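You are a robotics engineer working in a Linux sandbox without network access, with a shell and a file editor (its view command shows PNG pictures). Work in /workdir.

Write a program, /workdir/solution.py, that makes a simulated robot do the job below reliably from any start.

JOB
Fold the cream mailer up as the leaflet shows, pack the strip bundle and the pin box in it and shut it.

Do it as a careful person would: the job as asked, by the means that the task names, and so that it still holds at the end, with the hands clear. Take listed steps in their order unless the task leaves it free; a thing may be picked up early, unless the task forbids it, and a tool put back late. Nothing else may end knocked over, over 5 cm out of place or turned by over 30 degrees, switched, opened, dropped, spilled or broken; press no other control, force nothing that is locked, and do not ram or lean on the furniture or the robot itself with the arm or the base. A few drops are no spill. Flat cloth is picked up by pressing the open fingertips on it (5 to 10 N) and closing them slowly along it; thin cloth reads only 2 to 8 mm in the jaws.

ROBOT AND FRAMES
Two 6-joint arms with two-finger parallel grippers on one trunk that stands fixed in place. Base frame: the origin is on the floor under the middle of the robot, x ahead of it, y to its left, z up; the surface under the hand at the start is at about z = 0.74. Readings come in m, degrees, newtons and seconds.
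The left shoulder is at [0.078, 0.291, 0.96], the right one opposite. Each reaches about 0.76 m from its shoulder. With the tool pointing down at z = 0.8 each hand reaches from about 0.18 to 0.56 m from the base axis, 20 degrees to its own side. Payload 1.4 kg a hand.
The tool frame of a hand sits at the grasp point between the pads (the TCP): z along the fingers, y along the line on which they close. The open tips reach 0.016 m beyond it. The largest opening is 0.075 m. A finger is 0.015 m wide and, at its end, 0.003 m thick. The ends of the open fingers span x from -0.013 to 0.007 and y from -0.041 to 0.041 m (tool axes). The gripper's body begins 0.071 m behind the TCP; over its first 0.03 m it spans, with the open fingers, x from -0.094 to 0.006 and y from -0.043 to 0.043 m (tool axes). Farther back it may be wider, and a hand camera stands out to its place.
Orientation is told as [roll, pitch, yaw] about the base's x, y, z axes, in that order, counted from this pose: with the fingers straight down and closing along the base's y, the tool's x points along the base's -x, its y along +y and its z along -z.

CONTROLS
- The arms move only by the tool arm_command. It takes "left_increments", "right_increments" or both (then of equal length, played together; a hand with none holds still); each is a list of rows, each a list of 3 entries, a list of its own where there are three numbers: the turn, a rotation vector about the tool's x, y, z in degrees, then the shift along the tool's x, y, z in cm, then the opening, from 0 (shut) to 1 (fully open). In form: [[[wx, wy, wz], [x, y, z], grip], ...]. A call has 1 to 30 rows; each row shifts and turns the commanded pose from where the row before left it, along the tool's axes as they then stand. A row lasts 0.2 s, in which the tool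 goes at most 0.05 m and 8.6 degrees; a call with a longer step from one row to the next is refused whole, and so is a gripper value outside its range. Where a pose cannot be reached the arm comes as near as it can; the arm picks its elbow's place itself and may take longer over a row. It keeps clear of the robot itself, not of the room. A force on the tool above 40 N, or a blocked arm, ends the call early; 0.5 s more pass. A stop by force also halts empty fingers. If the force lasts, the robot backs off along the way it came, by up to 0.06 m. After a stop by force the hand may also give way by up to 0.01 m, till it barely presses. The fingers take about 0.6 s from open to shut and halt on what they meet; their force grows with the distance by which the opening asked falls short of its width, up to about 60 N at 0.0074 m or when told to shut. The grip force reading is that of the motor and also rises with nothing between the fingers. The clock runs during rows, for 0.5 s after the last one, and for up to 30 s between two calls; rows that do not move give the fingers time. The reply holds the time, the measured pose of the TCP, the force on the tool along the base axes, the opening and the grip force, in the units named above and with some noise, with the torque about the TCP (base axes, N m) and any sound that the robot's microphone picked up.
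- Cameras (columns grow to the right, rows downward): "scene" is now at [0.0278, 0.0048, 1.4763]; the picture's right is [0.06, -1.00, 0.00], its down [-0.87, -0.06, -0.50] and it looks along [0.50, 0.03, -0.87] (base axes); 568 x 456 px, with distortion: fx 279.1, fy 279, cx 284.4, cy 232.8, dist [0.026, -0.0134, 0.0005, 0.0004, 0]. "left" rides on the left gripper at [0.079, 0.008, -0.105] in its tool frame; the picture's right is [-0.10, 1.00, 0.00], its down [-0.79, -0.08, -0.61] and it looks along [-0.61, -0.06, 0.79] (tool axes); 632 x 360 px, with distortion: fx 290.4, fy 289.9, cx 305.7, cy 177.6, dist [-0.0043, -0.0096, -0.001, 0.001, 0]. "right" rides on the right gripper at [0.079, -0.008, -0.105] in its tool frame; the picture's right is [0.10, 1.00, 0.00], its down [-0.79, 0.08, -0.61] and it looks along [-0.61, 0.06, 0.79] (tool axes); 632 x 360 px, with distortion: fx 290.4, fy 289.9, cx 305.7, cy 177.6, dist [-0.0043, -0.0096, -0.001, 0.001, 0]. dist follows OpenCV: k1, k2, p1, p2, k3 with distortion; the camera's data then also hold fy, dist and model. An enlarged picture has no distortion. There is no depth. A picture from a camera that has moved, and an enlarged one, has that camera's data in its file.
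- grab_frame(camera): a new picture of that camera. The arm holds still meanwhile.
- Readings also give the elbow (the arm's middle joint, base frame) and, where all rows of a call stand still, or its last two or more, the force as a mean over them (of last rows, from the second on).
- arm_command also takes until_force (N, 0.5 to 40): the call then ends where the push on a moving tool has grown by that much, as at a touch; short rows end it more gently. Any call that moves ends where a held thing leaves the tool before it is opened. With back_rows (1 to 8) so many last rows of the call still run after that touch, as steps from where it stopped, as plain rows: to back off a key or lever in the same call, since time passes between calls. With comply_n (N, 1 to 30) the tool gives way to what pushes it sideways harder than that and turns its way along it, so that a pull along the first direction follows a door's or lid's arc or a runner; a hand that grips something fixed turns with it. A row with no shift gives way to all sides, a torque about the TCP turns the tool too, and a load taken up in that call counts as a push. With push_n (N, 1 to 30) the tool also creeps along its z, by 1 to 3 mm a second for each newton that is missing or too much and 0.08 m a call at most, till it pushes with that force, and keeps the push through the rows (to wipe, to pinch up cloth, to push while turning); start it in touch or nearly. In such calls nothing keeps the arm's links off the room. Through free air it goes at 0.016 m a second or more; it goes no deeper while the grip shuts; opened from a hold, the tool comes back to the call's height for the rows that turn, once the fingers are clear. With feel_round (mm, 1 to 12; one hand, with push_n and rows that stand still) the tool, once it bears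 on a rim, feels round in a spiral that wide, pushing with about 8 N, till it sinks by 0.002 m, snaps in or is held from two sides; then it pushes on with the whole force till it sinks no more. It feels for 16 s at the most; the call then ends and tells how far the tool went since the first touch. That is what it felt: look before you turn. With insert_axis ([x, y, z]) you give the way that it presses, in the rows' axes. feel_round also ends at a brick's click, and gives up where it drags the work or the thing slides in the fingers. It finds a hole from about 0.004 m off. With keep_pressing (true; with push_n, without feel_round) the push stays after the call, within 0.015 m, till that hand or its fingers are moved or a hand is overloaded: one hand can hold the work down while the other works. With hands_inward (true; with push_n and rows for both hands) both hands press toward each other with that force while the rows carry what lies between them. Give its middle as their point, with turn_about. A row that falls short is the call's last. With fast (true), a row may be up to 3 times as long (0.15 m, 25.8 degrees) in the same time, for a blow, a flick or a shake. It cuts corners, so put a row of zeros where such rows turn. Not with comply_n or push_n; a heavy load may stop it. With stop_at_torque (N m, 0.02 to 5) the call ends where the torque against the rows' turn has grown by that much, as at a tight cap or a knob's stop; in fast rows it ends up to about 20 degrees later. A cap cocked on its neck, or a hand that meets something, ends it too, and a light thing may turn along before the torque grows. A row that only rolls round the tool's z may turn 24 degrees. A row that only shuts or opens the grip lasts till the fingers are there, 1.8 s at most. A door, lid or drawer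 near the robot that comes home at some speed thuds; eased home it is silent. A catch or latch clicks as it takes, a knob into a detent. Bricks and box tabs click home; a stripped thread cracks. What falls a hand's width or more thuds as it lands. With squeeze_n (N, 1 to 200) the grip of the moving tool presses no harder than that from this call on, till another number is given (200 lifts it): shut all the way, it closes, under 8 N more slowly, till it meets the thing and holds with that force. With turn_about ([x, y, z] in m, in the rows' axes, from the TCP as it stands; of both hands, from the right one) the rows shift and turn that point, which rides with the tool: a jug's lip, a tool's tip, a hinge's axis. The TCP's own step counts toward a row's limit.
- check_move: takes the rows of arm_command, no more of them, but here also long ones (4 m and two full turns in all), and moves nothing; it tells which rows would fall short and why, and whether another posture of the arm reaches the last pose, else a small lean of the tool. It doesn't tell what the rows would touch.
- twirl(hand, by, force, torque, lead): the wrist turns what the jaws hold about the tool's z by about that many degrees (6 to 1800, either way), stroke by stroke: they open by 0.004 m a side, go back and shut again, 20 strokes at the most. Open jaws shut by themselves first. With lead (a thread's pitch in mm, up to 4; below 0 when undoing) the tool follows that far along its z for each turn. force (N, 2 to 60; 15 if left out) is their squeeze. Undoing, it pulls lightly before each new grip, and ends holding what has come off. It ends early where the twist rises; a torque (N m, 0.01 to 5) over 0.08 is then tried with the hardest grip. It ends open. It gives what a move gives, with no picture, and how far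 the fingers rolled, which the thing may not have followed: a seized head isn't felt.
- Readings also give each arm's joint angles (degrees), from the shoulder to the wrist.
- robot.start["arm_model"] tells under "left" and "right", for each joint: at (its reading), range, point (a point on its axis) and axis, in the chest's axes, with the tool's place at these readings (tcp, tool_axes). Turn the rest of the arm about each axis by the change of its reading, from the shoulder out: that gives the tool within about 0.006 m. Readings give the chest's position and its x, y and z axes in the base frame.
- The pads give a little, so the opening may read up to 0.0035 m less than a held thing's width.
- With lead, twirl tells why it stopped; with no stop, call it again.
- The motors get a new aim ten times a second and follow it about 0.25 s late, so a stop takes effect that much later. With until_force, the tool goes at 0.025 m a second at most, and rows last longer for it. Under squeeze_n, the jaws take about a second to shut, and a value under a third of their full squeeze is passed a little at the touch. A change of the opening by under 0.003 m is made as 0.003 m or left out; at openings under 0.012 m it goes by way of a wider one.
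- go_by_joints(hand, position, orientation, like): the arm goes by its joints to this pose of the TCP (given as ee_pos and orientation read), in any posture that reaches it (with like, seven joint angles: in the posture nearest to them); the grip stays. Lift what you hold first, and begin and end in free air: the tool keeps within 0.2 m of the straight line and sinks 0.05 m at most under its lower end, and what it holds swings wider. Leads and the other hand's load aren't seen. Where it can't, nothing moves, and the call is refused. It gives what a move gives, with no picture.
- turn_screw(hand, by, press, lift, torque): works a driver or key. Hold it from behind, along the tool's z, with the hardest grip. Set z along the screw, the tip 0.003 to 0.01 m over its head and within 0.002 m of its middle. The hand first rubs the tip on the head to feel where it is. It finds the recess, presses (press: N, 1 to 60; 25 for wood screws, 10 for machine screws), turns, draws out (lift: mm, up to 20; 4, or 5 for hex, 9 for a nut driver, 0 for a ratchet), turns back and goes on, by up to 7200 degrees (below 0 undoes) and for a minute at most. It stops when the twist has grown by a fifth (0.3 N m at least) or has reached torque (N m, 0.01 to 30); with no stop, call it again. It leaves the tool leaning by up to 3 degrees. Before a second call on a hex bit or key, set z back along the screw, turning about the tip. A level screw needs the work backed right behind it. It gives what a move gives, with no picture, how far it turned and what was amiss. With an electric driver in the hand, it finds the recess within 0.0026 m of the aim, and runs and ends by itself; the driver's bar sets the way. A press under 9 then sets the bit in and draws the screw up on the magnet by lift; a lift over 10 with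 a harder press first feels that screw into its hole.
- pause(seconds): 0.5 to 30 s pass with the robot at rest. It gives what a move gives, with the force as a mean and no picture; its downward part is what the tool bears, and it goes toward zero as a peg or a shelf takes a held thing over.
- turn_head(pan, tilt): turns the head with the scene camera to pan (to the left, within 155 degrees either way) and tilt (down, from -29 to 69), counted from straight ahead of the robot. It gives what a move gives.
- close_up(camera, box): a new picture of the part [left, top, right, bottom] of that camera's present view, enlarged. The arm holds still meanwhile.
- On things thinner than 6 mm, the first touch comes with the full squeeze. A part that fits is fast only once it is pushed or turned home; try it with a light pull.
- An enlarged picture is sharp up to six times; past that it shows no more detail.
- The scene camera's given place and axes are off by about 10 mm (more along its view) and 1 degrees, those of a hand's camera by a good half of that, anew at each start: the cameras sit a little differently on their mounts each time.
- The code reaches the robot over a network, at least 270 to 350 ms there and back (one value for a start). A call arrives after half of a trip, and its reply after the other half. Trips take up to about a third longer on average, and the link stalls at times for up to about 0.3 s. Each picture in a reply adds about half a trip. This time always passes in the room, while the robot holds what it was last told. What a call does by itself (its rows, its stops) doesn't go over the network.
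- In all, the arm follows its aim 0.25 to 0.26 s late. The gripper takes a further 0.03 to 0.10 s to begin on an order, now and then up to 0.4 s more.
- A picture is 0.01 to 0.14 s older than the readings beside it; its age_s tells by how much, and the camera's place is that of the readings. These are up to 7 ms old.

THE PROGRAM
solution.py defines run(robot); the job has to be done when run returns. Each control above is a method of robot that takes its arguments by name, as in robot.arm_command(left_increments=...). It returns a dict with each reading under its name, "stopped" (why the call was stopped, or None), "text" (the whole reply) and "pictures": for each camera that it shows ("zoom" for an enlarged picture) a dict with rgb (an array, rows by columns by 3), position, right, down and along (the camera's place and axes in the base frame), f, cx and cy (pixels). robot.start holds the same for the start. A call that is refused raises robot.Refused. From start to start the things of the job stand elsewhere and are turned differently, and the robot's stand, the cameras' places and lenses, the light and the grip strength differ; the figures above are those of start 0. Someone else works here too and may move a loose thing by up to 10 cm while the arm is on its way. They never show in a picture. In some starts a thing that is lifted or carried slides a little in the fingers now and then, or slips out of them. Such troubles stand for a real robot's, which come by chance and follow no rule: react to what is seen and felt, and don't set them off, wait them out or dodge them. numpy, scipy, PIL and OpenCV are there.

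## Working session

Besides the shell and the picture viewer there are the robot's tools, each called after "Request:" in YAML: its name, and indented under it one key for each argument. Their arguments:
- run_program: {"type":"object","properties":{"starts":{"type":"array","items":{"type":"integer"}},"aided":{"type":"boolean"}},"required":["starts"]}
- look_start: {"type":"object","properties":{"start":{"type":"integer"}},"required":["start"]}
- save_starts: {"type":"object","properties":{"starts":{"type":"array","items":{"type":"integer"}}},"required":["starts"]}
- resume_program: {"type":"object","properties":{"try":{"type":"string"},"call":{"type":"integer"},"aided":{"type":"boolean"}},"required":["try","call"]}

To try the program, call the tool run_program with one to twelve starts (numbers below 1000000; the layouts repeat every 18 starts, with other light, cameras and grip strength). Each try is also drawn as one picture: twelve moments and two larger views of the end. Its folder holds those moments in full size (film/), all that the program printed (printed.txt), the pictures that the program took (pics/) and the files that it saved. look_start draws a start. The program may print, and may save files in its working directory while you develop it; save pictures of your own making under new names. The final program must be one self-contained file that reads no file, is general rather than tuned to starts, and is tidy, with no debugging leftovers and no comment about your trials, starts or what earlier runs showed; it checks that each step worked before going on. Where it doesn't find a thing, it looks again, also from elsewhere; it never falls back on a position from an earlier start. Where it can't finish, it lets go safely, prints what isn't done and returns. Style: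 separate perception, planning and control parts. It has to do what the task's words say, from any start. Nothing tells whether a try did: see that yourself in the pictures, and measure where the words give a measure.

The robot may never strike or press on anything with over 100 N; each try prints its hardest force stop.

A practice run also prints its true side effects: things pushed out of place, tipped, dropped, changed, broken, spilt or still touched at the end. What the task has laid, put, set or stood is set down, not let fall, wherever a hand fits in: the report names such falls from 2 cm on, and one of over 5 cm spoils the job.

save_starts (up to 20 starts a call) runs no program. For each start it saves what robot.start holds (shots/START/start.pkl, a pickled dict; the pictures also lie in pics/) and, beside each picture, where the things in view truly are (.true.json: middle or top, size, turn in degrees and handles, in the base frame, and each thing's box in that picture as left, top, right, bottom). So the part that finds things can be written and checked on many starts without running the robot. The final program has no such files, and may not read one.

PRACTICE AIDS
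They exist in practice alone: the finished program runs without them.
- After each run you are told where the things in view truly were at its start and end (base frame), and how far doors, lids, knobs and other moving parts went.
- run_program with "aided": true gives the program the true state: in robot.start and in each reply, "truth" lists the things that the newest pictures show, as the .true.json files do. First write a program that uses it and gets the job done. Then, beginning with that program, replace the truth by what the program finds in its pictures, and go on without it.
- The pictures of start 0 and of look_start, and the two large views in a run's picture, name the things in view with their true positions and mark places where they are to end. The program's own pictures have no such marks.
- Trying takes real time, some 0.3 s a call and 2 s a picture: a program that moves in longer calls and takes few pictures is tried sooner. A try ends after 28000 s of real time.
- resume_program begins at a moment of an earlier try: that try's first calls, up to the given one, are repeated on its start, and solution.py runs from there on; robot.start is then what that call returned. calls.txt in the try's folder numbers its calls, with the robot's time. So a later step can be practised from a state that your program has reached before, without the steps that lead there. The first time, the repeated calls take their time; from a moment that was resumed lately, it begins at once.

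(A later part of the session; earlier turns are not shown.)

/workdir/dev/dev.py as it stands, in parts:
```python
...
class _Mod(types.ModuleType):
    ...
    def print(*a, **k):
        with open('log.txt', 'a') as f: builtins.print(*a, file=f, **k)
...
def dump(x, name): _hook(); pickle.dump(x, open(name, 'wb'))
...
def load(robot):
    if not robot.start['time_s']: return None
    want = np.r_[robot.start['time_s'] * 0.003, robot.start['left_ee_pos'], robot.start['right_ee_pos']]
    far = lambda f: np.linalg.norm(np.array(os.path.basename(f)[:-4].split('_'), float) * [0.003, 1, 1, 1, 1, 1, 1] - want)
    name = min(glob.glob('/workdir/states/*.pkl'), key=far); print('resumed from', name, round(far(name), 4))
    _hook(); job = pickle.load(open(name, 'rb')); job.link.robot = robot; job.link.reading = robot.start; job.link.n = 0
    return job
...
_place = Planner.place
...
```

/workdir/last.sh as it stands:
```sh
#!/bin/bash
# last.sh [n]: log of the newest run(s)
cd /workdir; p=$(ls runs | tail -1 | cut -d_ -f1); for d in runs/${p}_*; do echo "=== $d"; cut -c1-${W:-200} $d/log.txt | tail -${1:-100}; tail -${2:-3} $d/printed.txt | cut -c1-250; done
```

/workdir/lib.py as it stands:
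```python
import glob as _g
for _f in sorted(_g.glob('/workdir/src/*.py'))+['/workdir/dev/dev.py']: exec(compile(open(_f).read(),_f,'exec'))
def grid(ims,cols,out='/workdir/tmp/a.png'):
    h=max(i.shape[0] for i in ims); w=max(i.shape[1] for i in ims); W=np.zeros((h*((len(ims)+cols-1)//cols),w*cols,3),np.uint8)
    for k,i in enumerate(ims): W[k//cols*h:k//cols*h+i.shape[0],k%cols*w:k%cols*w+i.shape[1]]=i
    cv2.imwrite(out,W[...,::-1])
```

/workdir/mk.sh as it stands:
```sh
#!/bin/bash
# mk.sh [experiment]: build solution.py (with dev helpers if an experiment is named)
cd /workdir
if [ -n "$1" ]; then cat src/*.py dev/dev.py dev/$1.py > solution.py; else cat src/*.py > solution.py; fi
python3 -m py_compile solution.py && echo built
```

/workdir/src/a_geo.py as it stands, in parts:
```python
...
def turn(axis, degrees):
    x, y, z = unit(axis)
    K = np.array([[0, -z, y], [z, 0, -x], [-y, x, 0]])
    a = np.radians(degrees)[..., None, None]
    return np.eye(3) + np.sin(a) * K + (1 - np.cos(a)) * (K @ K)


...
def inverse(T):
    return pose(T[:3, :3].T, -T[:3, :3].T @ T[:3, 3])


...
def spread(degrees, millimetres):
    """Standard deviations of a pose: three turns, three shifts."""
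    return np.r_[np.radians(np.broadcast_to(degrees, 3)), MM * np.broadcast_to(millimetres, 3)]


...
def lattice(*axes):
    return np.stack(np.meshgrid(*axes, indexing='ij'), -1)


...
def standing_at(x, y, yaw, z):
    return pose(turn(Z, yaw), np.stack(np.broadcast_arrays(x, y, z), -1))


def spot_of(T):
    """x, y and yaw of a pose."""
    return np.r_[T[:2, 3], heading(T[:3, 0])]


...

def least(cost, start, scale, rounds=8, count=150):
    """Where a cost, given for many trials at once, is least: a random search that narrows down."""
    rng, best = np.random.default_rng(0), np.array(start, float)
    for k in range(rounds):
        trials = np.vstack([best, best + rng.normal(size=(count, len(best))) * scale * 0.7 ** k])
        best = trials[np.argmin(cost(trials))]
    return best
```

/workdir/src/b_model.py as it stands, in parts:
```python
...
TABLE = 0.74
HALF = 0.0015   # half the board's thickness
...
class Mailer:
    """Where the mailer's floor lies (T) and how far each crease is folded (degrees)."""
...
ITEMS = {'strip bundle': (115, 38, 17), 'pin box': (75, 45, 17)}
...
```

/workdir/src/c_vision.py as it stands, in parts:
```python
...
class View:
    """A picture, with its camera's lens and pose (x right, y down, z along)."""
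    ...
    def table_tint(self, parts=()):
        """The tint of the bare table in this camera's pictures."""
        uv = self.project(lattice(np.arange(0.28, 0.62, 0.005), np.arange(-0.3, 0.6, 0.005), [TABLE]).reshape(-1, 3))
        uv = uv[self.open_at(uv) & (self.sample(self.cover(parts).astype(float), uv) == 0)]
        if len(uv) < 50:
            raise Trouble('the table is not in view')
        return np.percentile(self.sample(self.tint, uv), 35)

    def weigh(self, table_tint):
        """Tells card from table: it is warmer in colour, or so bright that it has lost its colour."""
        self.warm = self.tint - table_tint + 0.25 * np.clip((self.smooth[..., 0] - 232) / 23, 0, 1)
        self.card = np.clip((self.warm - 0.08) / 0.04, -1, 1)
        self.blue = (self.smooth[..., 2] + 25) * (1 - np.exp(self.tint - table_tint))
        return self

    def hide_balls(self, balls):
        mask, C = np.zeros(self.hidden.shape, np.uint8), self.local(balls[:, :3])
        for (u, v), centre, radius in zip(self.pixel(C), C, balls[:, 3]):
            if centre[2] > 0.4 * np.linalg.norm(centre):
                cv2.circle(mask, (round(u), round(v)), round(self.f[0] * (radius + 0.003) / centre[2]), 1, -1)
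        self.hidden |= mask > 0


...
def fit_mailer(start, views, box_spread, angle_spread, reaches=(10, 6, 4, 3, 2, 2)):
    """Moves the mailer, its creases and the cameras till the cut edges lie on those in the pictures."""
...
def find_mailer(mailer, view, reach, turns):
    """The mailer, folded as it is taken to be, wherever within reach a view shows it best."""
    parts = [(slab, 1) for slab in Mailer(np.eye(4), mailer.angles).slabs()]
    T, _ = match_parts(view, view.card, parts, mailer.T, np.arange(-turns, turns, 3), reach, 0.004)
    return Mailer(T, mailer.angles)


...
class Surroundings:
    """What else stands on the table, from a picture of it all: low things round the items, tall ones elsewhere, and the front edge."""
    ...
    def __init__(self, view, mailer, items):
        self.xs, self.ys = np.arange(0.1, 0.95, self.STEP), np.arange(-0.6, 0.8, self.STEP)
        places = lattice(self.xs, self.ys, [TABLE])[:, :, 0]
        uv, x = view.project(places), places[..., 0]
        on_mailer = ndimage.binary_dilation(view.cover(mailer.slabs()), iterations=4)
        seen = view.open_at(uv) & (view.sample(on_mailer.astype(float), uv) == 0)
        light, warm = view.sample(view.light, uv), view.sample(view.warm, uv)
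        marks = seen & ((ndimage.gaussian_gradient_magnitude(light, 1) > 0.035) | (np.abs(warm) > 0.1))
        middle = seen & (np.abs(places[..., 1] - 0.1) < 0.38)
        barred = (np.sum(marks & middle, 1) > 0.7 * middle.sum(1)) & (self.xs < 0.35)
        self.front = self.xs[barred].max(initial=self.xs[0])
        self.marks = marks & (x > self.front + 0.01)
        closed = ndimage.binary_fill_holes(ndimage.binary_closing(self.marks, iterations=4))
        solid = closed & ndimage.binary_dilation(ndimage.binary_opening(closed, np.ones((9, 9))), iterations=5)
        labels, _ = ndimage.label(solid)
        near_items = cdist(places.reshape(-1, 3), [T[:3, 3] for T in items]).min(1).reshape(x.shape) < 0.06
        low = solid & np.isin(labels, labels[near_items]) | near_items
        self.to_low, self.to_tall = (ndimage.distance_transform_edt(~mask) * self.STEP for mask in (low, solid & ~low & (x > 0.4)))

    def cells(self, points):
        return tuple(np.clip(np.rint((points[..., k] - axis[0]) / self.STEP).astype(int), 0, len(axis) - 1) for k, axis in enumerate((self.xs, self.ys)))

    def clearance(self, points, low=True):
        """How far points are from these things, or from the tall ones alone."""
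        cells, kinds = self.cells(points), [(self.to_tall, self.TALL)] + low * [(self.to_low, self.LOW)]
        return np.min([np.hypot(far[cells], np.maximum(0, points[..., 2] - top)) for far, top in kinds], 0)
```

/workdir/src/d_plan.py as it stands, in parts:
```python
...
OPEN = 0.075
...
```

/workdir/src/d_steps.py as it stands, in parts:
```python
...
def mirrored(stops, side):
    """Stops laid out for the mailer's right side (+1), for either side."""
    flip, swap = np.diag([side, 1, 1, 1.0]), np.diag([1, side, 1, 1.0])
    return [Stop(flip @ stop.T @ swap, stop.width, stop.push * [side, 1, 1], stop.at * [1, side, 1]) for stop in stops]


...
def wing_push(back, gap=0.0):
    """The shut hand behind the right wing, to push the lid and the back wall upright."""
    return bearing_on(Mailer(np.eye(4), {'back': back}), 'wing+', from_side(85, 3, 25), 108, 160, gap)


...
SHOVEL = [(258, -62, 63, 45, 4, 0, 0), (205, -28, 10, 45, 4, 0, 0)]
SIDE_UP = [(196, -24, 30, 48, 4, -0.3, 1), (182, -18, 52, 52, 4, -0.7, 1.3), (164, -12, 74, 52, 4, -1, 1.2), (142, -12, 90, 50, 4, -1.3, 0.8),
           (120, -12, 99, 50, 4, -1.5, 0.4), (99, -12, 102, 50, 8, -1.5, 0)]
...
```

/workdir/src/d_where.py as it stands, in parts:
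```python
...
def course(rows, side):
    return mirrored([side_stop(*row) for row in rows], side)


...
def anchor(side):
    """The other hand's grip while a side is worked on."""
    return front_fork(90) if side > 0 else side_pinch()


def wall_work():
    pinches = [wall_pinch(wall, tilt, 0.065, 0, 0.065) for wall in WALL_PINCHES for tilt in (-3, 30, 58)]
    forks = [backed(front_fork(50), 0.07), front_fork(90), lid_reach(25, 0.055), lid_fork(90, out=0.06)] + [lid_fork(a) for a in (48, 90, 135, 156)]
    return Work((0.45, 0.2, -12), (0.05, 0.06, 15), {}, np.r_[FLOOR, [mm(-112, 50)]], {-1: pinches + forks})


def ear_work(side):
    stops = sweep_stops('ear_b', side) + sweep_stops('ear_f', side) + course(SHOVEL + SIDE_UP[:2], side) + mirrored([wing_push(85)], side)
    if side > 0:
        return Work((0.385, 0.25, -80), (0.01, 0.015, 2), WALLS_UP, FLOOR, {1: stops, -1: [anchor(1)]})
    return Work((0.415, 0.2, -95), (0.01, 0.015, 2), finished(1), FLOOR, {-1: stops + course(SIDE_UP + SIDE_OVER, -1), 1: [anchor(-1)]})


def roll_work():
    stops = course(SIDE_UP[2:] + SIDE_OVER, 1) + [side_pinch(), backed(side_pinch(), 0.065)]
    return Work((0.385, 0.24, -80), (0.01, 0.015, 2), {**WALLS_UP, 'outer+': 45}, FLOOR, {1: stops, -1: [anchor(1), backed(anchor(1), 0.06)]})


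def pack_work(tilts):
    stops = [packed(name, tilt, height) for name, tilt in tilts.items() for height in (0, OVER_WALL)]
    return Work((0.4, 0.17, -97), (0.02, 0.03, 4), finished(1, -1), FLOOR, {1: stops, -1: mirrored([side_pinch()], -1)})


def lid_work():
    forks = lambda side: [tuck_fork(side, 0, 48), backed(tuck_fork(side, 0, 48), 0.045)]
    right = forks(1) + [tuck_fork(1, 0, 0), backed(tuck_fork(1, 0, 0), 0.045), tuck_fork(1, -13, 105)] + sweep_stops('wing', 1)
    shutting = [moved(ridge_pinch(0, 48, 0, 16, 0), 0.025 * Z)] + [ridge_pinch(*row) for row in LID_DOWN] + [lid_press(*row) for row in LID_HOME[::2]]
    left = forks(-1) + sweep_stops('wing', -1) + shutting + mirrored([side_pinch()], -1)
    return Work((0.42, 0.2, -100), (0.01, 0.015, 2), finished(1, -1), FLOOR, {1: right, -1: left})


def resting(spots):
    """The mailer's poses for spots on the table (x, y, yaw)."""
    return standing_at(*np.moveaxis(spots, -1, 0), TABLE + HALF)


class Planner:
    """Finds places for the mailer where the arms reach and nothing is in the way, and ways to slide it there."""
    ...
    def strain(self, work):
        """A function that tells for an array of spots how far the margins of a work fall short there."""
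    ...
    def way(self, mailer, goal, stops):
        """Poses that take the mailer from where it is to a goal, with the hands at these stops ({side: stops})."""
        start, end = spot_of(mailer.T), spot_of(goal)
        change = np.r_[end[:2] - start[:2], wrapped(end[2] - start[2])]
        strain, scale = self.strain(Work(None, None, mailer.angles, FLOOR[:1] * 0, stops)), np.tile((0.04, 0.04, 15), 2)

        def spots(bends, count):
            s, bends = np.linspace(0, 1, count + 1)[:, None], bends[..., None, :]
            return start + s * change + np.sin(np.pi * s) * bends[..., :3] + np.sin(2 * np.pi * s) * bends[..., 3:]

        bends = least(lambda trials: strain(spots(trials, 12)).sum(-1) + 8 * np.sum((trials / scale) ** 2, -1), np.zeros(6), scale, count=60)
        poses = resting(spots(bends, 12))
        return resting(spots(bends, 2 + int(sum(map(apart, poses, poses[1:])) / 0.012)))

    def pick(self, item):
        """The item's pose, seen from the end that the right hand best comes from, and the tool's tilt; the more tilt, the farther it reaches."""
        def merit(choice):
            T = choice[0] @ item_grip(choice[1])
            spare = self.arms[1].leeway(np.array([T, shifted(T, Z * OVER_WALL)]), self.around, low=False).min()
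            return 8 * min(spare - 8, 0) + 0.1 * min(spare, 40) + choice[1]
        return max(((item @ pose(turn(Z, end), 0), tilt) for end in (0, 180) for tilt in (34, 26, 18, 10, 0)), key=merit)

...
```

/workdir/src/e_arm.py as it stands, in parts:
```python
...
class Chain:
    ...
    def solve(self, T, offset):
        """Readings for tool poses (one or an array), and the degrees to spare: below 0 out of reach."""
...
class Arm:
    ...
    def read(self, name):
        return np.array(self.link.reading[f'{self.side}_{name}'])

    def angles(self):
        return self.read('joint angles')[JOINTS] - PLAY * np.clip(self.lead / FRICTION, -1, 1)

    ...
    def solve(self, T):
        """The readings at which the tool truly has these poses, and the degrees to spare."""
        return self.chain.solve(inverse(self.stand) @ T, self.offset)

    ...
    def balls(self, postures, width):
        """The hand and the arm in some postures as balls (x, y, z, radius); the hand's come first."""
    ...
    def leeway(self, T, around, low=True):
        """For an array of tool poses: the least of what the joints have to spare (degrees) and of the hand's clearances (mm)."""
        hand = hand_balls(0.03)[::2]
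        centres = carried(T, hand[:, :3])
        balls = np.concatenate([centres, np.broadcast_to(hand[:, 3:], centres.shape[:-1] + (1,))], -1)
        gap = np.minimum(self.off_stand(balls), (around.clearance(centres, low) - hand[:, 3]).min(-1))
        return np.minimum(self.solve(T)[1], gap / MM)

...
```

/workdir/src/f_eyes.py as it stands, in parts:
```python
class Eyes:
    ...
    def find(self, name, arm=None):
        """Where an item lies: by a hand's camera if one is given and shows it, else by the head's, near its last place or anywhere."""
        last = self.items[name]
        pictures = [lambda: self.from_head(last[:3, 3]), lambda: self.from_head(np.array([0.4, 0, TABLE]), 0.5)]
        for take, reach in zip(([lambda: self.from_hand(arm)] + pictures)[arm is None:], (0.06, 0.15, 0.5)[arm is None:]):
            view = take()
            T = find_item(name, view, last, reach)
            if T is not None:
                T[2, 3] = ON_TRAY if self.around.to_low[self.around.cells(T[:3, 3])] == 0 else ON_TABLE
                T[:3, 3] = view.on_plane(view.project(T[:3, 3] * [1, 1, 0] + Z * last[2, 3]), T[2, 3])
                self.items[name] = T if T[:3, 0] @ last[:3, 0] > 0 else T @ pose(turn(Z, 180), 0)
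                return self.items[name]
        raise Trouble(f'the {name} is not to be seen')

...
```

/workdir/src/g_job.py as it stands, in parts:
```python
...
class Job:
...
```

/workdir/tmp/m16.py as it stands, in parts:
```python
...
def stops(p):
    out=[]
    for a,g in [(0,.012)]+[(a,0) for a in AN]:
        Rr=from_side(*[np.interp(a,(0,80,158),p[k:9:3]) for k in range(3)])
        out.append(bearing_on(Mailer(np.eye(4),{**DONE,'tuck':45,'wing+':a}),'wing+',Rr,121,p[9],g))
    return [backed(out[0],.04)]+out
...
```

Request:
run_program:
  starts: [0,15]
  aided: true

```text
start 0: the program ran to its end; ended at 11 s after 6 calls; force stops 0; side effects: none; picture: runs/059_start0/film.png
truly, at the start (base frame, m): cream mailer middle [0.307, 0.161, 0.741], turned -86.0 degrees; strip bundle middle [0.25, -0.2, 0.756], turned 88.0 degrees; cream mailer inside top [0.311, 0.162, 0.743], turned -86.0 degrees; pin box middle [0.34, -0.203, 0.756], turned 81.0 degrees; cream mailer front wall middle [0.221, 0.156, 0.741], turned to 0.0 degrees (shut 90.0, open 0.0); cream mailer back wall middle [0.393, 0.167, 0.741], turned to -0.0 degrees (shut 90.0, open 0.0); cream mailer right outer wall middle [0.315, 0.039, 0.741], turned to -0.0 degrees (shut 90.0, open 0.0); cream mailer left outer wall middle [0.299, 0.284, 0.741], turned to -0.0 degrees (shut 90.0, open 0.0); cream mailer right front ear middle [0.23, 0.041, 0.741], turned to -0.0 degrees (shut 90.0, open 0.0); cream mailer left front ear middle [0.215, 0.27, 0.741], turned to -0.0 degrees (shut 90.0, open 0.0); cream mailer right back ear middle [0.399, 0.052, 0.741], turned to 0.0 degrees (shut 90.0, open 0.0); cream mailer right wall top middle [0.317, 0.006, 0.741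], turned to 0.0 degrees (shut 90.0, open 0.0); cream mailer left back ear middle [0.384, 0.281, 0.741], turned to 0.0 degrees (shut 90.0, open 0.0); cream mailer left wall top middle [0.297, 0.317, 0.741], turned to 0.0 degrees (shut 90.0, open 0.0); cream mailer lid middle [0.477, 0.172, 0.741], turned to -0.0 degrees (shut 90.0, open 0.0); cream mailer right inner wall middle [0.319, -0.026, 0.741], turned to 0.0 degrees (shut 90.0, open 0.0)
truly, at the end (base frame, m): cream mailer middle [0.307, 0.161, 0.741], turned -86.0 degrees; strip bundle middle [0.25, -0.2, 0.756], turned 88.0 degrees; cream mailer inside top [0.311, 0.162, 0.743], turned -86.0 degrees; pin box middle [0.34, -0.203, 0.756], turned 81.0 degrees; cream mailer left inner wall middle [0.294, 0.349, 0.741], turned to 0.0 degrees (shut 90.0, open 0.0); cream mailer left wall top middle [0.297, 0.317, 0.741], turned to 0.0 degrees (shut 90.0, open 0.0); cream mailer left front ear middle [0.215, 0.27, 0.741], turned to -0.0 degrees (shut 90.0, open 0.0); cream mailer left outer wall middle [0.299, 0.284, 0.741], turned to -0.0 degrees (shut 90.0, open 0.0); cream mailer left back ear middle [0.384, 0.281, 0.741], turned to 0.0 degrees (shut 90.0, open 0.0); black order tray middle [0.295, -0.204, 0.745], turned 85.0 degrees; cream mailer front wall middle [0.221, 0.156, 0.741], turned to 0.0 degrees (shut 90.0, open 0.0); cream mailer left lid wing middle [0.471, 0.276, 0.741], turned to 0.0 degrees (shut 90.0, open 0.0)
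truly, parts that move: cream mailer front wall turns from 90 (shut) to 0 (open) degrees: 0 at the start, 0 to 0 on the way, 0 at the end; cream mailer back wall turns from 90 (shut) to 0 (open) degrees: -0 at the start, -0 to -0 on the way, -0 at the end; cream mailer right outer wall turns from 90 (shut) to 0 (open) degrees: -0 at the start, -0 to -0 on the way, -0 at the end; cream mailer left outer wall turns from 90 (shut) to 0 (open) degrees: -0 at the start, -0 to -0 on the way, -0 at the end; cream mailer right front ear turns from 90 (shut) to 0 (open) degrees: -0 at the start, -0 to -0 on the way, -0 at the end; cream mailer left front ear turns from 90 (shut) to 0 (open) degrees: -0 at the start, -0 to -0 on the way, -0 at the end; cream mailer right back ear turns from 90 (shut) to 0 (open) degrees: 0 at the start, 0 to 0 on the way, 0 at the end; cream mailer right wall top turns from 90 (shut) to 0 (open) degrees: 0 at the start, 0 to 0 on the way, 0 at the end

start 15: the program ran to its end; ended at 12 s after 6 calls; force stops 0; side effects: none; picture: runs/059_start15/film.png
truly, at the start (base frame, m): cream mailer middle [0.33, 0.17, 0.741], turned -126.0 degrees; strip bundle middle [0.324, -0.154, 0.756], turned -35.0 degrees; cream mailer inside top [0.334, 0.168, 0.743], turned -126.0 degrees; pin box middle [0.273, -0.229, 0.756], turned -42.0 degrees; cream mailer right outer wall middle [0.258, 0.071, 0.741], turned to -0.0 degrees (shut 90.0, open 0.0); cream mailer back wall middle [0.4, 0.119, 0.741], turned to -0.0 degrees (shut 90.0, open 0.0); cream mailer front wall middle [0.261, 0.221, 0.741], turned to 0.0 degrees (shut 90.0, open 0.0); cream mailer right back ear middle [0.331, 0.027, 0.741], turned to 0.0 degrees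 (shut 90.0, open 0.0); cream mailer right wall top middle [0.239, 0.044, 0.741], turned to 0.0 degrees (shut 90.0, open 0.0); cream mailer right front ear middle [0.194, 0.127, 0.741], turned to -0.0 degrees (shut 90.0, open 0.0); cream mailer right inner wall middle [0.22, 0.018, 0.741], turned to 0.0 degrees (shut 90.0, open 0.0); black order tray middle [0.296, -0.19, 0.745], turned -38.0 degrees; cream mailer left outer wall middle [0.403, 0.27, 0.741], turned to -0.0 degrees (shut 90.0, open 0.0); cream mailer lid middle [0.468, 0.07, 0.741], turned to -0.0 degrees (shut 90.0, open 0.0); cream mailer right lid wing middle [0.408, -0.015, 0.741], turned to 0.0 degrees (shut 90.0, open 0.0); cream mailer left back ear middle [0.466, 0.213, 0.741], turned to 0.0 degrees (shut 90.0, open 0.0)
truly, at the end (base frame, m): cream mailer middle [0.33, 0.17, 0.741], turned -126.0 degrees; strip bundle middle [0.324, -0.154, 0.756], turned -35.0 degrees; cream mailer inside top [0.334, 0.168, 0.743], turned -126.0 degrees; pin box middle [0.273, -0.229, 0.756], turned -42.0 degrees; cream mailer left front ear middle [0.33, 0.313, 0.741], turned to -0.0 degrees (shut 90.0, open 0.0); cream mailer front wall middle [0.261, 0.221, 0.741], turned to 0.0 degrees (shut 90.0, open 0.0); cream mailer left inner wall middle [0.441, 0.322, 0.741], turned to 0.0 degrees (shut 90.0, open 0.0); cream mailer left wall top middle [0.422, 0.296, 0.741], turned to 0.0 degrees (shut 90.0, open 0.0); cream mailer left outer wall middle [0.403, 0.27, 0.741], turned to -0.0 degrees (shut 90.0, open 0.0); black order tray middle [0.296, -0.19, 0.745], turned -38.0 degrees
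truly, parts that move: cream mailer right outer wall turns from 90 (shut) to 0 (open) degrees: -0 at the start, -0 to -0 on the way, -0 at the end; cream mailer back wall turns from 90 (shut) to 0 (open) degrees: -0 at the start, -0 to -0 on the way, -0 at the end; cream mailer front wall turns from 90 (shut) to 0 (open) degrees: 0 at the start, 0 to 0 on the way, 0 at the end; cream mailer right back ear turns from 90 (shut) to 0 (open) degrees: 0 at the start, 0 to 0 on the way, 0 at the end; cream mailer right wall top turns from 90 (shut) to 0 (open) degrees: 0 at the start, 0 to 0 on the way, 0 at the end; cream mailer right front ear turns from 90 (shut) to 0 (open) degrees: -0 at the start, -0 to -0 on the way, -0 at the end; cream mailer right inner wall turns from 90 (shut) to 0 (open) degrees: 0 at the start, 0 to 0 on the way, 0 at the end; cream mailer left outer wall turns from 90 (shut) to 0 (open) degrees: -0 at the start, -0 to -0 on the way, -0 at the end
```

```bash
cd /workdir && ./last.sh; ls runs/059*/pics
```

```text
=== runs/059_start0
--- 0 find the mailer and the things to pack  t=0
survey [(316, 331)] [  0.3    0.15 -85.85] front 0.188 [(5, 1, 0, 0), (5, 1, 0, 1)]
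== checkpoint 0: call 6
=== runs/059_start15
--- 0 find the mailer and the things to pack  t=0
survey [(256, 285)] [   0.32    0.16 -126.1 ] front 0.184 [(1, 1, 0, 0), (2, 3, 0, 1)]
== checkpoint 0: call 6
runs/059_start0/pics:
000_left.json
000_left.png
000_right.json
000_right.png
000_scene.json
000_scene.png
005_scene.json
005_scene.png
006_zoom.json
006_zoom.png

runs/059_start15/pics:
000_left.json
000_left.png
000_right.json
000_right.png
000_scene.json
000_scene.png
005_scene.json
005_scene.png
006_zoom.json
006_zoom.png
```

```bash
cd /workdir && cat > tmp/mkar.py <<'E'
from lib import *
import json
class Rb: pass
out=[]
for k in range(18):
    r=Rb(); r.start=pickle.load(open(f'/workdir/shots/{k}/start.pkl','rb')); j=Job(r); v=View(r.start['pictures']['scene'])
    t={x['name']:x for x in json.load(open(f'/workdir/shots/{k}/pics/000_scene.true.json'))['things']}
    for a in j.link.arms: b=a.balls(a.angles(),OPEN)[0]; b[:,3]+=.012; v.hide_balls(b)
    v.weigh(v.table_tint()); m0=Mailer(resting(np.r_[t['cream mailer']['centre'][:2],t['cream mailer']['yaw']]))
    m=find_mailer(Mailer(standing_at(.42,.15,0,TABLE+HALF)),v,.25,180); v.spread=spread(1,10)
    m=fit_mailer(m,[v],spread((1e-3,1e-3,5),(30,30,1e-3)),{},(6,4,3,2,2)); v.T=m0.T@inverse(m.T)@v.T
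    its={n:standing_at(*t[n]['centre'][:2],t[n]['yaw'],.756) for n in ITEMS}
    S=Surroundings(v,m0,list(its.values()))
    P=lattice(S.xs,S.ys,[0])[:,:,0]; c=(its['pin box'][:3,3]+its['strip bundle'][:3,3])/2; R=turn(Z,t['strip bundle']['yaw']-3.5)
    q=(P-c)@R; S.to_low=ndimage.distance_transform_edt(~((abs(q[...,0])<.088)&(abs(q[...,1])<.103)))*S.STEP
    tall=(S.to_tall==0)&(abs(P[...,1]-.1)<.3); x0=P[...,0][tall].min(); y0=P[...,1][tall&(P[...,0]<x0+.05)].min()
    S.to_tall=ndimage.distance_transform_edt(~((S.to_tall==0)|(P[...,0]>x0+.01)&(P[...,1]>y0)&(P[...,1]<y0+.36)|(P[...,0]>x0-.12)&(P[...,1]>y0+.42)))*S.STEP
    print(k,round(x0,3),round(y0,3),round(S.front,3)); out.append((S,m0.T,its))
j.link.robot=None; j.link.reading=None
dump((j.hands,out),'tmp/ar.pkl')
E
python3 tmp/mkar.py | tr '\n' ';'; cat > tmp/pl.py <<'E'
from lib import *
import time
hands,lay=pickle.load(open('tmp/ar.pkl','rb'))
for k,(S,T,its) in enumerate(lay):
    p=Planner(hands,S); t0=time.time(); line_=f'{k:2d} '
    tilts={n:p.pick(its[n])[1] for n in its}
    for w in (wall_work(),ear_work(1),roll_work(),ear_work(-1),pack_work(tilts),lid_work()):
        G,c=_place(p,w); s=spot_of(G); line_+=f'({s[0]*1000:.0f} {s[1]*1000:3.0f} {s[2]:4.0f}){p.strain(w)(s):4.0f} '
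    print(line_,list(tilts.values()),'%.1fs'%(time.time()-t0))
E
echo; python3 tmp/pl.py
```

```text
0 0.612 -0.084 0.196;1 0.736 -0.056 0.232;2 0.664 -0.072 0.2;3 0.716 -0.092 0.24;4 0.616 -0.032 0.196;5 0.688 0.052 0.192;6 0.712 -0.092 0.244;7 0.736 -0.044 0.232;8 0.64 0.164 0.2;9 0.636 0.344 0.24;10 0.628 -0.08 0.188;11 0.764 -0.036 0.292;12 0.672 -0.004 0.2;13 0.668 -0.032 0.196;14 0.708 0.008 0.24;15 0.628 0.02 0.196;16 0.624 0.04 0.2;17 0.716 0.008 0.24;Traceback (most recent call last):
  File "/workdir/tmp/pl.py", line 8, in <module>
    G,c=_place(p,w); s=spot_of(G); line_+=f'({s[0]*1000:.0f} {s[1]*1000:3.0f} {s[2]:4.0f}){p.strain(w)(s):4.0f} '
        ^^^^^^
NameError: name '_place' is not defined. Did you mean: 'placed'?
```

```bash
cd /workdir && sed -i 's/^import time/import time,lib; _place=lib._place/' tmp/pl.py && sed -i 's/\.3)$/.3)/; s/abs(P\[...,1\]-.1)<.3/abs(P[...,1]-.05)<.2/' tmp/mkar.py && python3 tmp/mkar.py | tr '\n' ';'; echo; python3 tmp/pl.py
```

```text
0 0.612 -0.084 0.196;1 0.736 -0.056 0.232;2 0.664 -0.072 0.2;3 0.716 -0.092 0.24;4 0.62 -0.032 0.196;5 0.688 0.052 0.192;6 0.712 -0.092 0.244;7 0.74 -0.044 0.232;8 0.64 0.164 0.2;9 0.708 -0.148 0.24;10 0.628 -0.08 0.188;11 0.764 -0.036 0.292;12 0.684 -0.004 0.2;13 0.668 -0.032 0.196;14 0.708 0.008 0.24;15 0.628 0.02 0.196;16 0.628 0.04 0.2;17 0.716 0.008 0.24;
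 0 (448 199  -11) 144 (385 250  -80)   0 (385 240  -80)   0 (361  95  -85)  30 (400 170  -97)   0 (372 210  -92)   1  [34, 34] 1.0s
 1 (442 199  -11)   0 (385 250  -80)   0 (385 240  -80)   0 (405  95  -84)  14 (400 170  -97)   0 (404 187  -97)   1  [34, 34] 0.9s
 2 (388 234   -5)   0 (385 268  -80)   0 (385 240  -80)   0 (405  98  -84)  13 (400 170  -97)   0 (403 188  -97)   1  [34, 34] 0.9s
 3 (431 216   -8)   0 (385 250  -80)   0 (385 240  -80)   0 (405  95  -84)  14 (400 170  -97)   0 (404 187  -97)   1  [34, 34] 1.0s
 4 (359 310    3)  16 (388 300  -79)   1 (385 240  -80)   0 (396 114  -81)  29 (400 170  -97)   0 (376 205  -93)   0  [34, 34] 1.0s
 5 (450 200  -12)   0 (352 297  -87)   1 (385 240  -80)   0 (447 145  -77)  16 (400 170  -97)   0 (404 187  -97)   1  [34, 34] 0.9s
 6 (428 219   -8)   0 (385 250  -80)   0 (385 240  -80)   0 (405  95  -84)  14 (400 170  -97)   0 (404 187  -97)   1  [34, 34] 0.9s
 7 (449 198  -13)   0 (385 250  -80)   0 (385 240  -80)   0 (405  95  -84)  14 (400 170  -97)   0 (404 187  -97)   1  [34, 34] 0.9s
 8 (427 184  -18)   0 (401 284  -80)   0 (385 240  -80)   0 (419 110  -82)  14 (400 170  -97)   0 (404 187  -97)   1  [34, 34] 0.8s
 9 (423 214   -8)   0 (385 250  -80)   0 (385 240  -80)   0 (405  95  -84)  14 (400 170  -97)   0 (404 187  -97)   1  [34, 34] 0.9s
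10 (369 239   -1)  36 (383 255  -81)   0 (385 240  -80)   0 (377  81  -87)  11 (400 170  -97)   0 (380 201  -94)   0  [34, 34] 0.9s
11 (450 200  -12)   0 (385 250  -80)   0 (385 240  -80)   0 (405  95  -84)  14 (400 170  -97)   0 (404 187  -97)   1  [34, 34] 0.9s
12 (442 207   -9)   0 (380 316  -81)   1 (385 240  -80)   0 (413 122  -80)  13 (400 170  -97)   0 (404 187  -97)   1  [34, 34] 0.9s
13 (397 241   -4)   0 (386 272  -80)   0 (385 240  -80)   0 (405  95  -84)  14 (400 170  -97)   0 (404 187  -97)   1  [34, 34] 0.8s
14 (450 200  -12)   0 (380 309  -79)   1 (385 240  -80)   0 (383  89  -86) 155 (398 171  -97)   0 (404 187  -97)   1  [34, 34] 0.8s
15 (416 174  -20)   0 (385 250  -80)   0 (385 240  -80)   0 (408  98  -84)  14 (394 150  -97)   0 (404 181  -98)   1  [34, 26] 0.8s
16 (400 232   -5)   0 (368 327  -83)   1 (385 240  -80)   0 (395 150  -75)  29 (400 170  -97)   0 (404 187  -97)   1  [34, 34] 0.8s
17 (449 217  -13)   0 (377 307  -80)  43 (385 240  -80)   0 (500 156  -76)  22 (384 203  -97)   0 (403 198  -97)   1  [34, 34] 0.8s
```

```bash
cd /workdir && cat > tmp/pl2.py <<'E'
from lib import *
hands,lay=pickle.load(open('tmp/ar.pkl','rb')); S=lay[1][0]
def tell(w,spot):
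    for side,st in w.stops.items():
        T=resting(np.array(spot))@np.array([s.T for s in st]); print(side,hands[side].leeway(T,S).round().astype(int).tolist()); print('  ',hands[side].solve(T)[1].round().astype(int).tolist())
tell(ear_work(-1),(.415,.2,-95)); tell(lid_work(),(.42,.2,-100)); tell(wall_work(),(.465,.19,-11)); tell(wall_work(),(.37,.24,-1))
E
python3 tmp/pl2.py
```

```text
-1 [37, 29, 41, 43, 41, 40, 40, 35, 45, 44, 44, 39, 42, 40, 23, 39, 36, 33, -63, 36, 33, 33, 34, 34, 34, 34, 36, 46, 49, 47, 45, 44, 44]
   [37, 45, 45, 43, 41, 40, 40, 35, 45, 44, 44, 39, 42, 40, 23, 39, 36, 33, -63, 36, 33, 33, 34, 34, 34, 34, 36, 46, 49, 47, 45, 44, 44]
1 [35]
   [35]
1 [65, 58, 50, 53, 12, 39, 41, 42, 43, 44, 43, 41]
   [65, 58, 50, 53, 12, 39, 41, 42, 43, 44, 43, 41]
-1 [45, 48, 25, 32, 34, 35, 38, 35, 30, 2, 41, 43, 35, 23, 25, 43, 43, 47]
   [45, 48, 25, 32, 34, 35, 38, 35, 30, 2, 41, 43, 35, 23, 25, 43, 43, 47]
-1 [41, 48, 31, 55, 52, 32, 38, 53, 22, 44, 29, 52, 38, 9]
   [41, 48, 31, 55, 52, 32, 38, 53, 22, 44, 29, 52, 38, 9]
-1 [55, 52, 30, 27, 25, 24, 16, 30, 16, 5, 31, 39, 29, 4]
   [55, 52, 30, 35, 39, 34, 30, 30, 25, 36, 31, 39, 29, 4]
```

```bash
cd /workdir && cat > sub.py <<'E'
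def sub(f,a,b,n=1):
    f='/workdir/'+f; s=open(f).read(); assert s.count(a)>=1,(f,a); open(f,'w').write(s.replace(a,b) if n==0 else s.replace(a,b,n))
def cut(f,a,b,new=''):
    f='/workdir/'+f; s=open(f).read(); i=s.index(a); j=s.index(b,i+1) if b else len(s); open(f,'w').write(s[:i]+new+s[j:])
E
python3 - <<'E'
from sub import *
sub('src/d_where.py',''' + course(SHOVEL + SIDE_UP[:2], side) + mirrored([wing_push(85)], side)''',''' + course(SHOVEL + SIDE_UP[:2], side)''')
sub('src/d_where.py','{1: stops, -1: [anchor(1)]})','{1: stops + [wing_push(85)], -1: [anchor(1)]})')
sub('src/c_vision.py','''        self.to_low, self.to_tall = (ndimage.distance_transform_edt(~mask) * self.STEP for mask in (low, solid & ~low & (x > 0.4)))
''','''        self.to_low, self.to_tall = self.distances(low), self.distances(solid & ~low & (x > 0.4))

    def distances(self, mask):
        """How far each cell is from a mask; below zero inside it."""
        return (ndimage.distance_transform_edt(~mask) - ndimage.distance_transform_edt(mask)) * self.STEP
''')
sub('src/c_vision.py','''        return np.min([np.hypot(far[cells], np.maximum(0, points[..., 2] - top)) for far, top in kinds], 0)
''','''        gaps = [(far[cells], points[..., 2] - top) for far, top in kinds]
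        return np.min([np.where(above > 0, np.hypot(np.maximum(beside, 0), above), beside) for beside, above in gaps], 0)
''')
sub('src/f_eyes.py','self.around.cells(T[:3, 3])] == 0','self.around.cells(T[:3, 3])] < 0')
sub('tmp/mkar.py','ndimage.distance_transform_edt(~((abs(q[...,0])<.088)&(abs(q[...,1])<.103)))*S.STEP','S.distances((abs(q[...,0])<.088)&(abs(q[...,1])<.103))')
sub('tmp/mkar.py','(S.to_tall==0)','(S.to_tall<0)',0)
sub('tmp/mkar.py','ndimage.distance_transform_edt(~((S.to_tall','S.distances(((S.to_tall')
sub('tmp/mkar.py','.42)))*S.STEP','.42)))')
E
python3 tmp/mkar.py >/dev/null; python3 tmp/pl.py
```

```text
 0 (361 227    1) 151 (385 250  -80)   0 (385 240  -80)   0 (355 198  -85)  29 (400 170  -97)   0 (372 210  -92)   1  [34, 34] 1.0s
 1 (442 199  -11)   0 (385 250  -80)   0 (385 240  -80)   0 (415 200  -95)   0 (400 170  -97)   0 (404 187  -97)   1  [34, 34] 0.9s
 2 (388 234   -5)   0 (385 268  -80)   0 (385 240  -80)   0 (383 194  -90)   0 (400 170  -97)   0 (403 188  -97)   1  [34, 34] 0.9s
 3 (431 216   -8)   0 (385 250  -80)   0 (385 240  -80)   0 (415 200  -95)   0 (400 170  -97)   0 (404 187  -97)   1  [34, 34] 1.0s
 4 (359 310    3)  16 (388 300  -79)   1 (385 240  -80)   0 (380 116  -90)   0 (400 170  -97)   0 (376 205  -93)   0  [34, 34] 1.0s
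 5 (450 200  -12)   0 (352 297  -87)   1 (385 240  -80)   0 (415 200  -95)   0 (400 170  -97)   0 (404 187  -97)   1  [34, 34] 1.0s
 6 (428 219   -8)   0 (385 250  -80)   0 (385 240  -80)   0 (415 199  -95)   0 (400 170  -97)   0 (404 187  -97)   1  [34, 34] 1.1s
 7 (449 198  -13)   0 (385 250  -80)   0 (385 240  -80)   0 (415 200  -95)   0 (400 170  -97)   0 (404 187  -97)   1  [34, 34] 1.1s
 8 (427 184  -18)   0 (401 284  -80)   0 (385 240  -80)   0 (415 200  -95)   0 (400 170  -97)   0 (404 187  -97)   1  [34, 34] 1.1s
 9 (423 214   -8)   0 (385 250  -80)   0 (385 240  -80)   0 (412 200  -95)   0 (400 170  -97)   0 (404 187  -97)   1  [34, 34] 1.1s
10 (369 239   -1)  36 (383 255  -81)   0 (385 240  -80)   0 (344 207  -92)   9 (400 170  -97)   0 (380 201  -94)   0  [34, 34] 1.1s
11 (450 200  -12)   0 (385 250  -80)   0 (385 240  -80)   0 (415 200  -95)   0 (400 170  -97)   0 (404 187  -97)   1  [34, 34] 1.1s
12 (442 207   -9)   0 (380 316  -81)   1 (385 240  -80)   0 (402 180  -93)   0 (400 170  -97)   0 (404 187  -97)   1  [34, 34] 1.0s
13 (397 241   -4)   0 (386 272  -80)   0 (385 240  -80)   0 (386 201  -91)   0 (400 170  -97)   0 (404 187  -97)   1  [34, 34] 1.0s
14 (450 200  -12)   0 (380 309  -79)   1 (385 240  -80)   0 (415 200  -95)   0 (398 171  -97)   0 (404 187  -97)   1  [34, 34] 1.0s
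15 (416 174  -20)   0 (385 250  -80)   0 (385 240  -80)   0 (391 154  -94)   0 (394 150  -97)   0 (404 181  -98)   1  [34, 26] 1.0s
16 (400 232   -5)   0 (368 327  -83)   1 (385 240  -80)   0 (399 172  -92)   0 (400 170  -97)   0 (404 187  -97)   1  [34, 34] 1.1s
17 (449 217  -13)   0 (377 307  -80)  43 (385 240  -80)   0 (415 200  -95)   0 (384 203  -97)   0 (403 198  -97)   1  [34, 34] 1.1s
```

```bash
cd /workdir && sed -i 's/def least(cost, start, scale, rounds=8, count=150)/def least(cost, start, scale, rounds=10, count=400)/; s/scale \* 0.7 \*\* k/scale * 0.73 ** k/' src/a_geo.py && sed -i 's/np.zeros(6), scale, count=60)/np.zeros(6), scale, 8, 60)/' src/d_where.py && python3 tmp/pl.py | cut -c1-90 | sed -n '1p;5p;11p;16p;18p'; echo "def run(robot):
    steps(robot, 99, (2,))" > dev/s1.py; ./mk.sh s1
```

```text
 0 (362 227    1) 139 (385 250  -80)   0 (385 240  -80)   0 (355 198  -85)  29 (400 170  -
 4 (412 125  -21)  17 (389 300  -79)   1 (385 240  -80)   0 (376 117  -91)   0 (400 170  -
10 (368 240   -2)  34 (381 256  -80)   0 (385 240  -80)   0 (345 199  -92)   9 (400 170  -
15 (372 269    1)   0 (385 250  -80)   0 (385 240  -80)   0 (398 151  -92)   0 (393 151  -
17 (450 217  -12)   0 (378 307  -80)  43 (385 240  -80)   0 (415 200  -95)   0 (383 203  -
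built
```

Request:
run_program:
  starts: [7,2]
  aided: true

```text
start 7: the program ran to its end; ended at 34 s after 15 calls; force stops 0; side effects: none; picture: runs/060_start7/film.png
truly, at the start (base frame, m): cream mailer middle [0.429, 0.177, 0.741], turned -87.0 degrees; strip bundle middle [0.494, -0.152, 0.756], turned -78.0 degrees; cream mailer inside top [0.433, 0.177, 0.743], turned -87.0 degrees; pin box middle [0.405, -0.17, 0.756], turned -85.0 degrees; cream mailer left inner wall middle [0.419, 0.365, 0.741], turned to 0.0 degrees (shut 90.0, open 0.0); cream mailer left front ear middle [0.338, 0.287, 0.741], turned to -0.0 degrees (shut 90.0, open 0.0); cream mailer left wall top middle [0.42, 0.332, 0.741], turned to 0.0 degrees (shut 90.0, open 0.0); cream mailer left outer wall middle [0.422, 0.3, 0.741], turned to -0.0 degrees (shut 90.0, open 0.0); cream mailer left back ear middle [0.507, 0.296, 0.741], turned to 0.0 degrees (shut 90.0, open 0.0); cream mailer front wall middle [0.343, 0.172, 0.741], turned to 0.0 degrees (shut 90.0, open 0.0); black order tray middle [0.449, -0.159, 0.745], turned -81.0 degrees
truly, at the end (base frame, m): cream mailer middle [0.429, 0.177, 0.741], turned -87.0 degrees; strip bundle middle [0.494, -0.152, 0.756], turned -78.0 degrees; cream mailer inside top [0.433, 0.177, 0.743], turned -87.0 degrees; pin box middle [0.405, -0.17, 0.756], turned -85.0 degrees; cream mailer left front ear middle [0.338, 0.287, 0.741], turned to -0.0 degrees (shut 90.0, open 0.0); cream mailer left inner wall middle [0.419, 0.365, 0.741], turned to 0.0 degrees (shut 90.0, open 0.0); cream mailer left wall top middle [0.42, 0.332, 0.741], turned to 0.0 degrees (shut 90.0, open 0.0); cream mailer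 left outer wall middle [0.422, 0.3, 0.741], turned to -0.0 degrees (shut 90.0, open 0.0); cream mailer front wall middle [0.343, 0.172, 0.741], turned to 0.0 degrees (shut 90.0, open 0.0); cream mailer left back ear middle [0.507, 0.296, 0.741], turned to 0.0 degrees (shut 90.0, open 0.0)
truly, parts that move: cream mailer left inner wall turns from 90 (shut) to 0 (open) degrees: 0 at the start, 0 to 0 on the way, 0 at the end; cream mailer left front ear turns from 90 (shut) to 0 (open) degrees: -0 at the start, -0 to -0 on the way, -0 at the end; cream mailer left wall top turns from 90 (shut) to 0 (open) degrees: 0 at the start, 0 to 0 on the way, 0 at the end; cream mailer left outer wall turns from 90 (shut) to 0 (open) degrees: -0 at the start, -0 to -0 on the way, -0 at the end; cream mailer left back ear turns from 90 (shut) to 0 (open) degrees: 0 at the start, 0 to 0 on the way, 0 at the end; cream mailer front wall turns from 90 (shut) to 0 (open) degrees: 0 at the start, 0 to 0 on the way, 0 at the end; cream mailer right front ear turns from 90 (shut) to 0 (open) degrees: -0 at the start, -0 to -0 on the way, -0 at the end; cream mailer right outer wall turns from 90 (shut) to 0 (open) degrees: -0 at the start, -0 to -0 on the way, -0 at the end

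start 2: the program ran to its end; ended at 11 s after 7 calls; force stops 0; side effects: none; picture: runs/060_start2/film.png
truly, at the start (base frame, m): cream mailer middle [0.408, 0.201, 0.741], turned 61.0 degrees; strip bundle middle [0.37, -0.144, 0.756], turned 113.0 degrees; cream mailer inside top [0.404, 0.203, 0.743], turned 61.0 degrees; pin box middle [0.453, -0.108, 0.756], turned 106.0 degrees; cream mailer back wall middle [0.333, 0.244, 0.741], turned to -0.0 degrees (shut 90.0, open 0.0); cream mailer left back ear middle [0.278, 0.143, 0.741], turned to 0.0 degrees (shut 90.0, open 0.0); cream mailer left outer wall middle [0.347, 0.094, 0.741], turned to -0.0 degrees (shut 90.0, open 0.0); cream mailer left wall top middle [0.331, 0.066, 0.741], turned to 0.0 degrees (shut 90.0, open 0.0); cream mailer front wall middle [0.482, 0.159, 0.741], turned to 0.0 degrees (shut 90.0, open 0.0); cream mailer lid middle [0.259, 0.285, 0.741], turned to -0.0 degrees (shut 90.0, open 0.0); cream mailer left front ear middle [0.425, 0.06, 0.741], turned to -0.0 degrees (shut 90.0, open 0.0); cream mailer left lid wing middle [0.208, 0.195, 0.741], turned to 0.0 degrees (shut 90.0, open 0.0); cream mailer left inner wall middle [0.315, 0.037, 0.741], turned to 0.0 degrees (shut 90.0, open 0.0); cream mailer right back ear middle [0.39, 0.343, 0.741], turned to 0.0 degrees (shut 90.0, open 0.0); cream mailer right outer wall middle [0.468, 0.308, 0.741], turned to -0.0 degrees (shut 90.0, open 0.0); cream mailer right lid wing middle [0.31, 0.376, 0.741], turned to 0.0 degrees (shut 90.0, open 0.0)
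truly, at the end (base frame, m): cream mailer middle [0.408, 0.201, 0.741], turned 61.0 degrees; strip bundle middle [0.37, -0.144, 0.756], turned 113.0 degrees; cream mailer inside top [0.404, 0.203, 0.743], turned 61.0 degrees; pin box middle [0.453, -0.108, 0.756], turned 106.0 degrees; cream mailer right lid wing middle [0.31, 0.376, 0.741], turned to 0.0 degrees (shut 90.0, open 0.0); cream mailer tuck flap middle [0.189, 0.325, 0.741], turned to -0.0 degrees (shut 90.0, open 0.0); cream mailer lid middle [0.259, 0.285, 0.741], turned to -0.0 degrees (shut 90.0, open 0.0); cream mailer right back ear middle [0.39, 0.343, 0.741], turned to 0.0 degrees (shut 90.0, open 0.0); cream mailer back wall middle [0.333, 0.244, 0.741], turned to -0.0 degrees (shut 90.0, open 0.0); cream mailer left lid wing middle [0.208, 0.195, 0.741], turned to 0.0 degrees (shut 90.0, open 0.0); cream mailer right wall top middle [0.484, 0.337, 0.741], turned to 0.0 degrees (shut 90.0, open 0.0); cream mailer right inner wall middle [0.5, 0.365, 0.741], turned to 0.0 degrees (shut 90.0, open 0.0); cream mailer right outer wall middle [0.468, 0.308, 0.741], turned to -0.0 degrees (shut 90.0, open 0.0); cream mailer left back ear middle [0.278, 0.143, 0.741], turned to 0.0 degrees (shut 90.0, open 0.0)
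truly, parts that move: cream mailer back wall turns from 90 (shut) to 0 (open) degrees: -0 at the start, -0 to -0 on the way, -0 at the end; cream mailer left back ear turns from 90 (shut) to 0 (open) degrees: 0 at the start, 0 to 0 on the way, 0 at the end; cream mailer left outer wall turns from 90 (shut) to 0 (open) degrees: -0 at the start, -0 to -0 on the way, -0 at the end; cream mailer left wall top turns from 90 (shut) to 0 (open) degrees: 0 at the start, 0 to 0 on the way, 0 at the end; cream mailer front wall turns from 90 (shut) to 0 (open) degrees: 0 at the start, 0 to 0 on the way, 0 at the end; cream mailer lid turns from 90 (shut) to 0 (open) degrees: -0 at the start, -0 to -0 on the way, -0 at the end; cream mailer left front ear turns from 90 (shut) to 0 (open) degrees: -0 at the start, -0 to -0 on the way, -0 at the end; cream mailer left lid wing turns from 90 (shut) to 0 (open) degrees: 0 at the start, 0 to 0 on the way, 0 at the end
```

```bash
cd /workdir && ./last.sh
```

```text
=== runs/060_start2
--- 0 find the mailer and the things to pack  t=0
survey [(228, 279)] [ 0.4   0.19 60.04] front 0.184 [(6, 2, 0, 2), (4, 4, 0, 1)]
== checkpoint 0: call 6
--- 1 calibrate the left arm  t=10
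   cal left [0. 0. 0. 0. 0. 0.] [0. 0. 0. 0. 0. 0.]
TROUBLE the left camera does not make out the mailer ['steps:1880', 'calibrate:1531']
      | [0.408, 0.201, 0.741] 61.0 t0 [0.075, 0.075]
=== runs/060_start7
--- 0 find the mailer and the things to pack  t=0
survey [(335, 359)] [  0.43   0.18 -85.96] front 0.244 [(3, 0, 0, -1), (2, 1, 0, -2)]
== checkpoint 0: call 6
--- 1 calibrate the left arm  t=10
   cal left [-0.8 -0.6  0.9 -0.7 -0.1 -3.2] [-0.  -0.2  0.2  3.1 -5.9 -0.3]
TROUBLE the left camera does not make out the mailer ['steps:1880', 'calibrate:1531']
      | [0.429, 0.177, 0.741] -87.0 t0 [0.075, 0.075]
```

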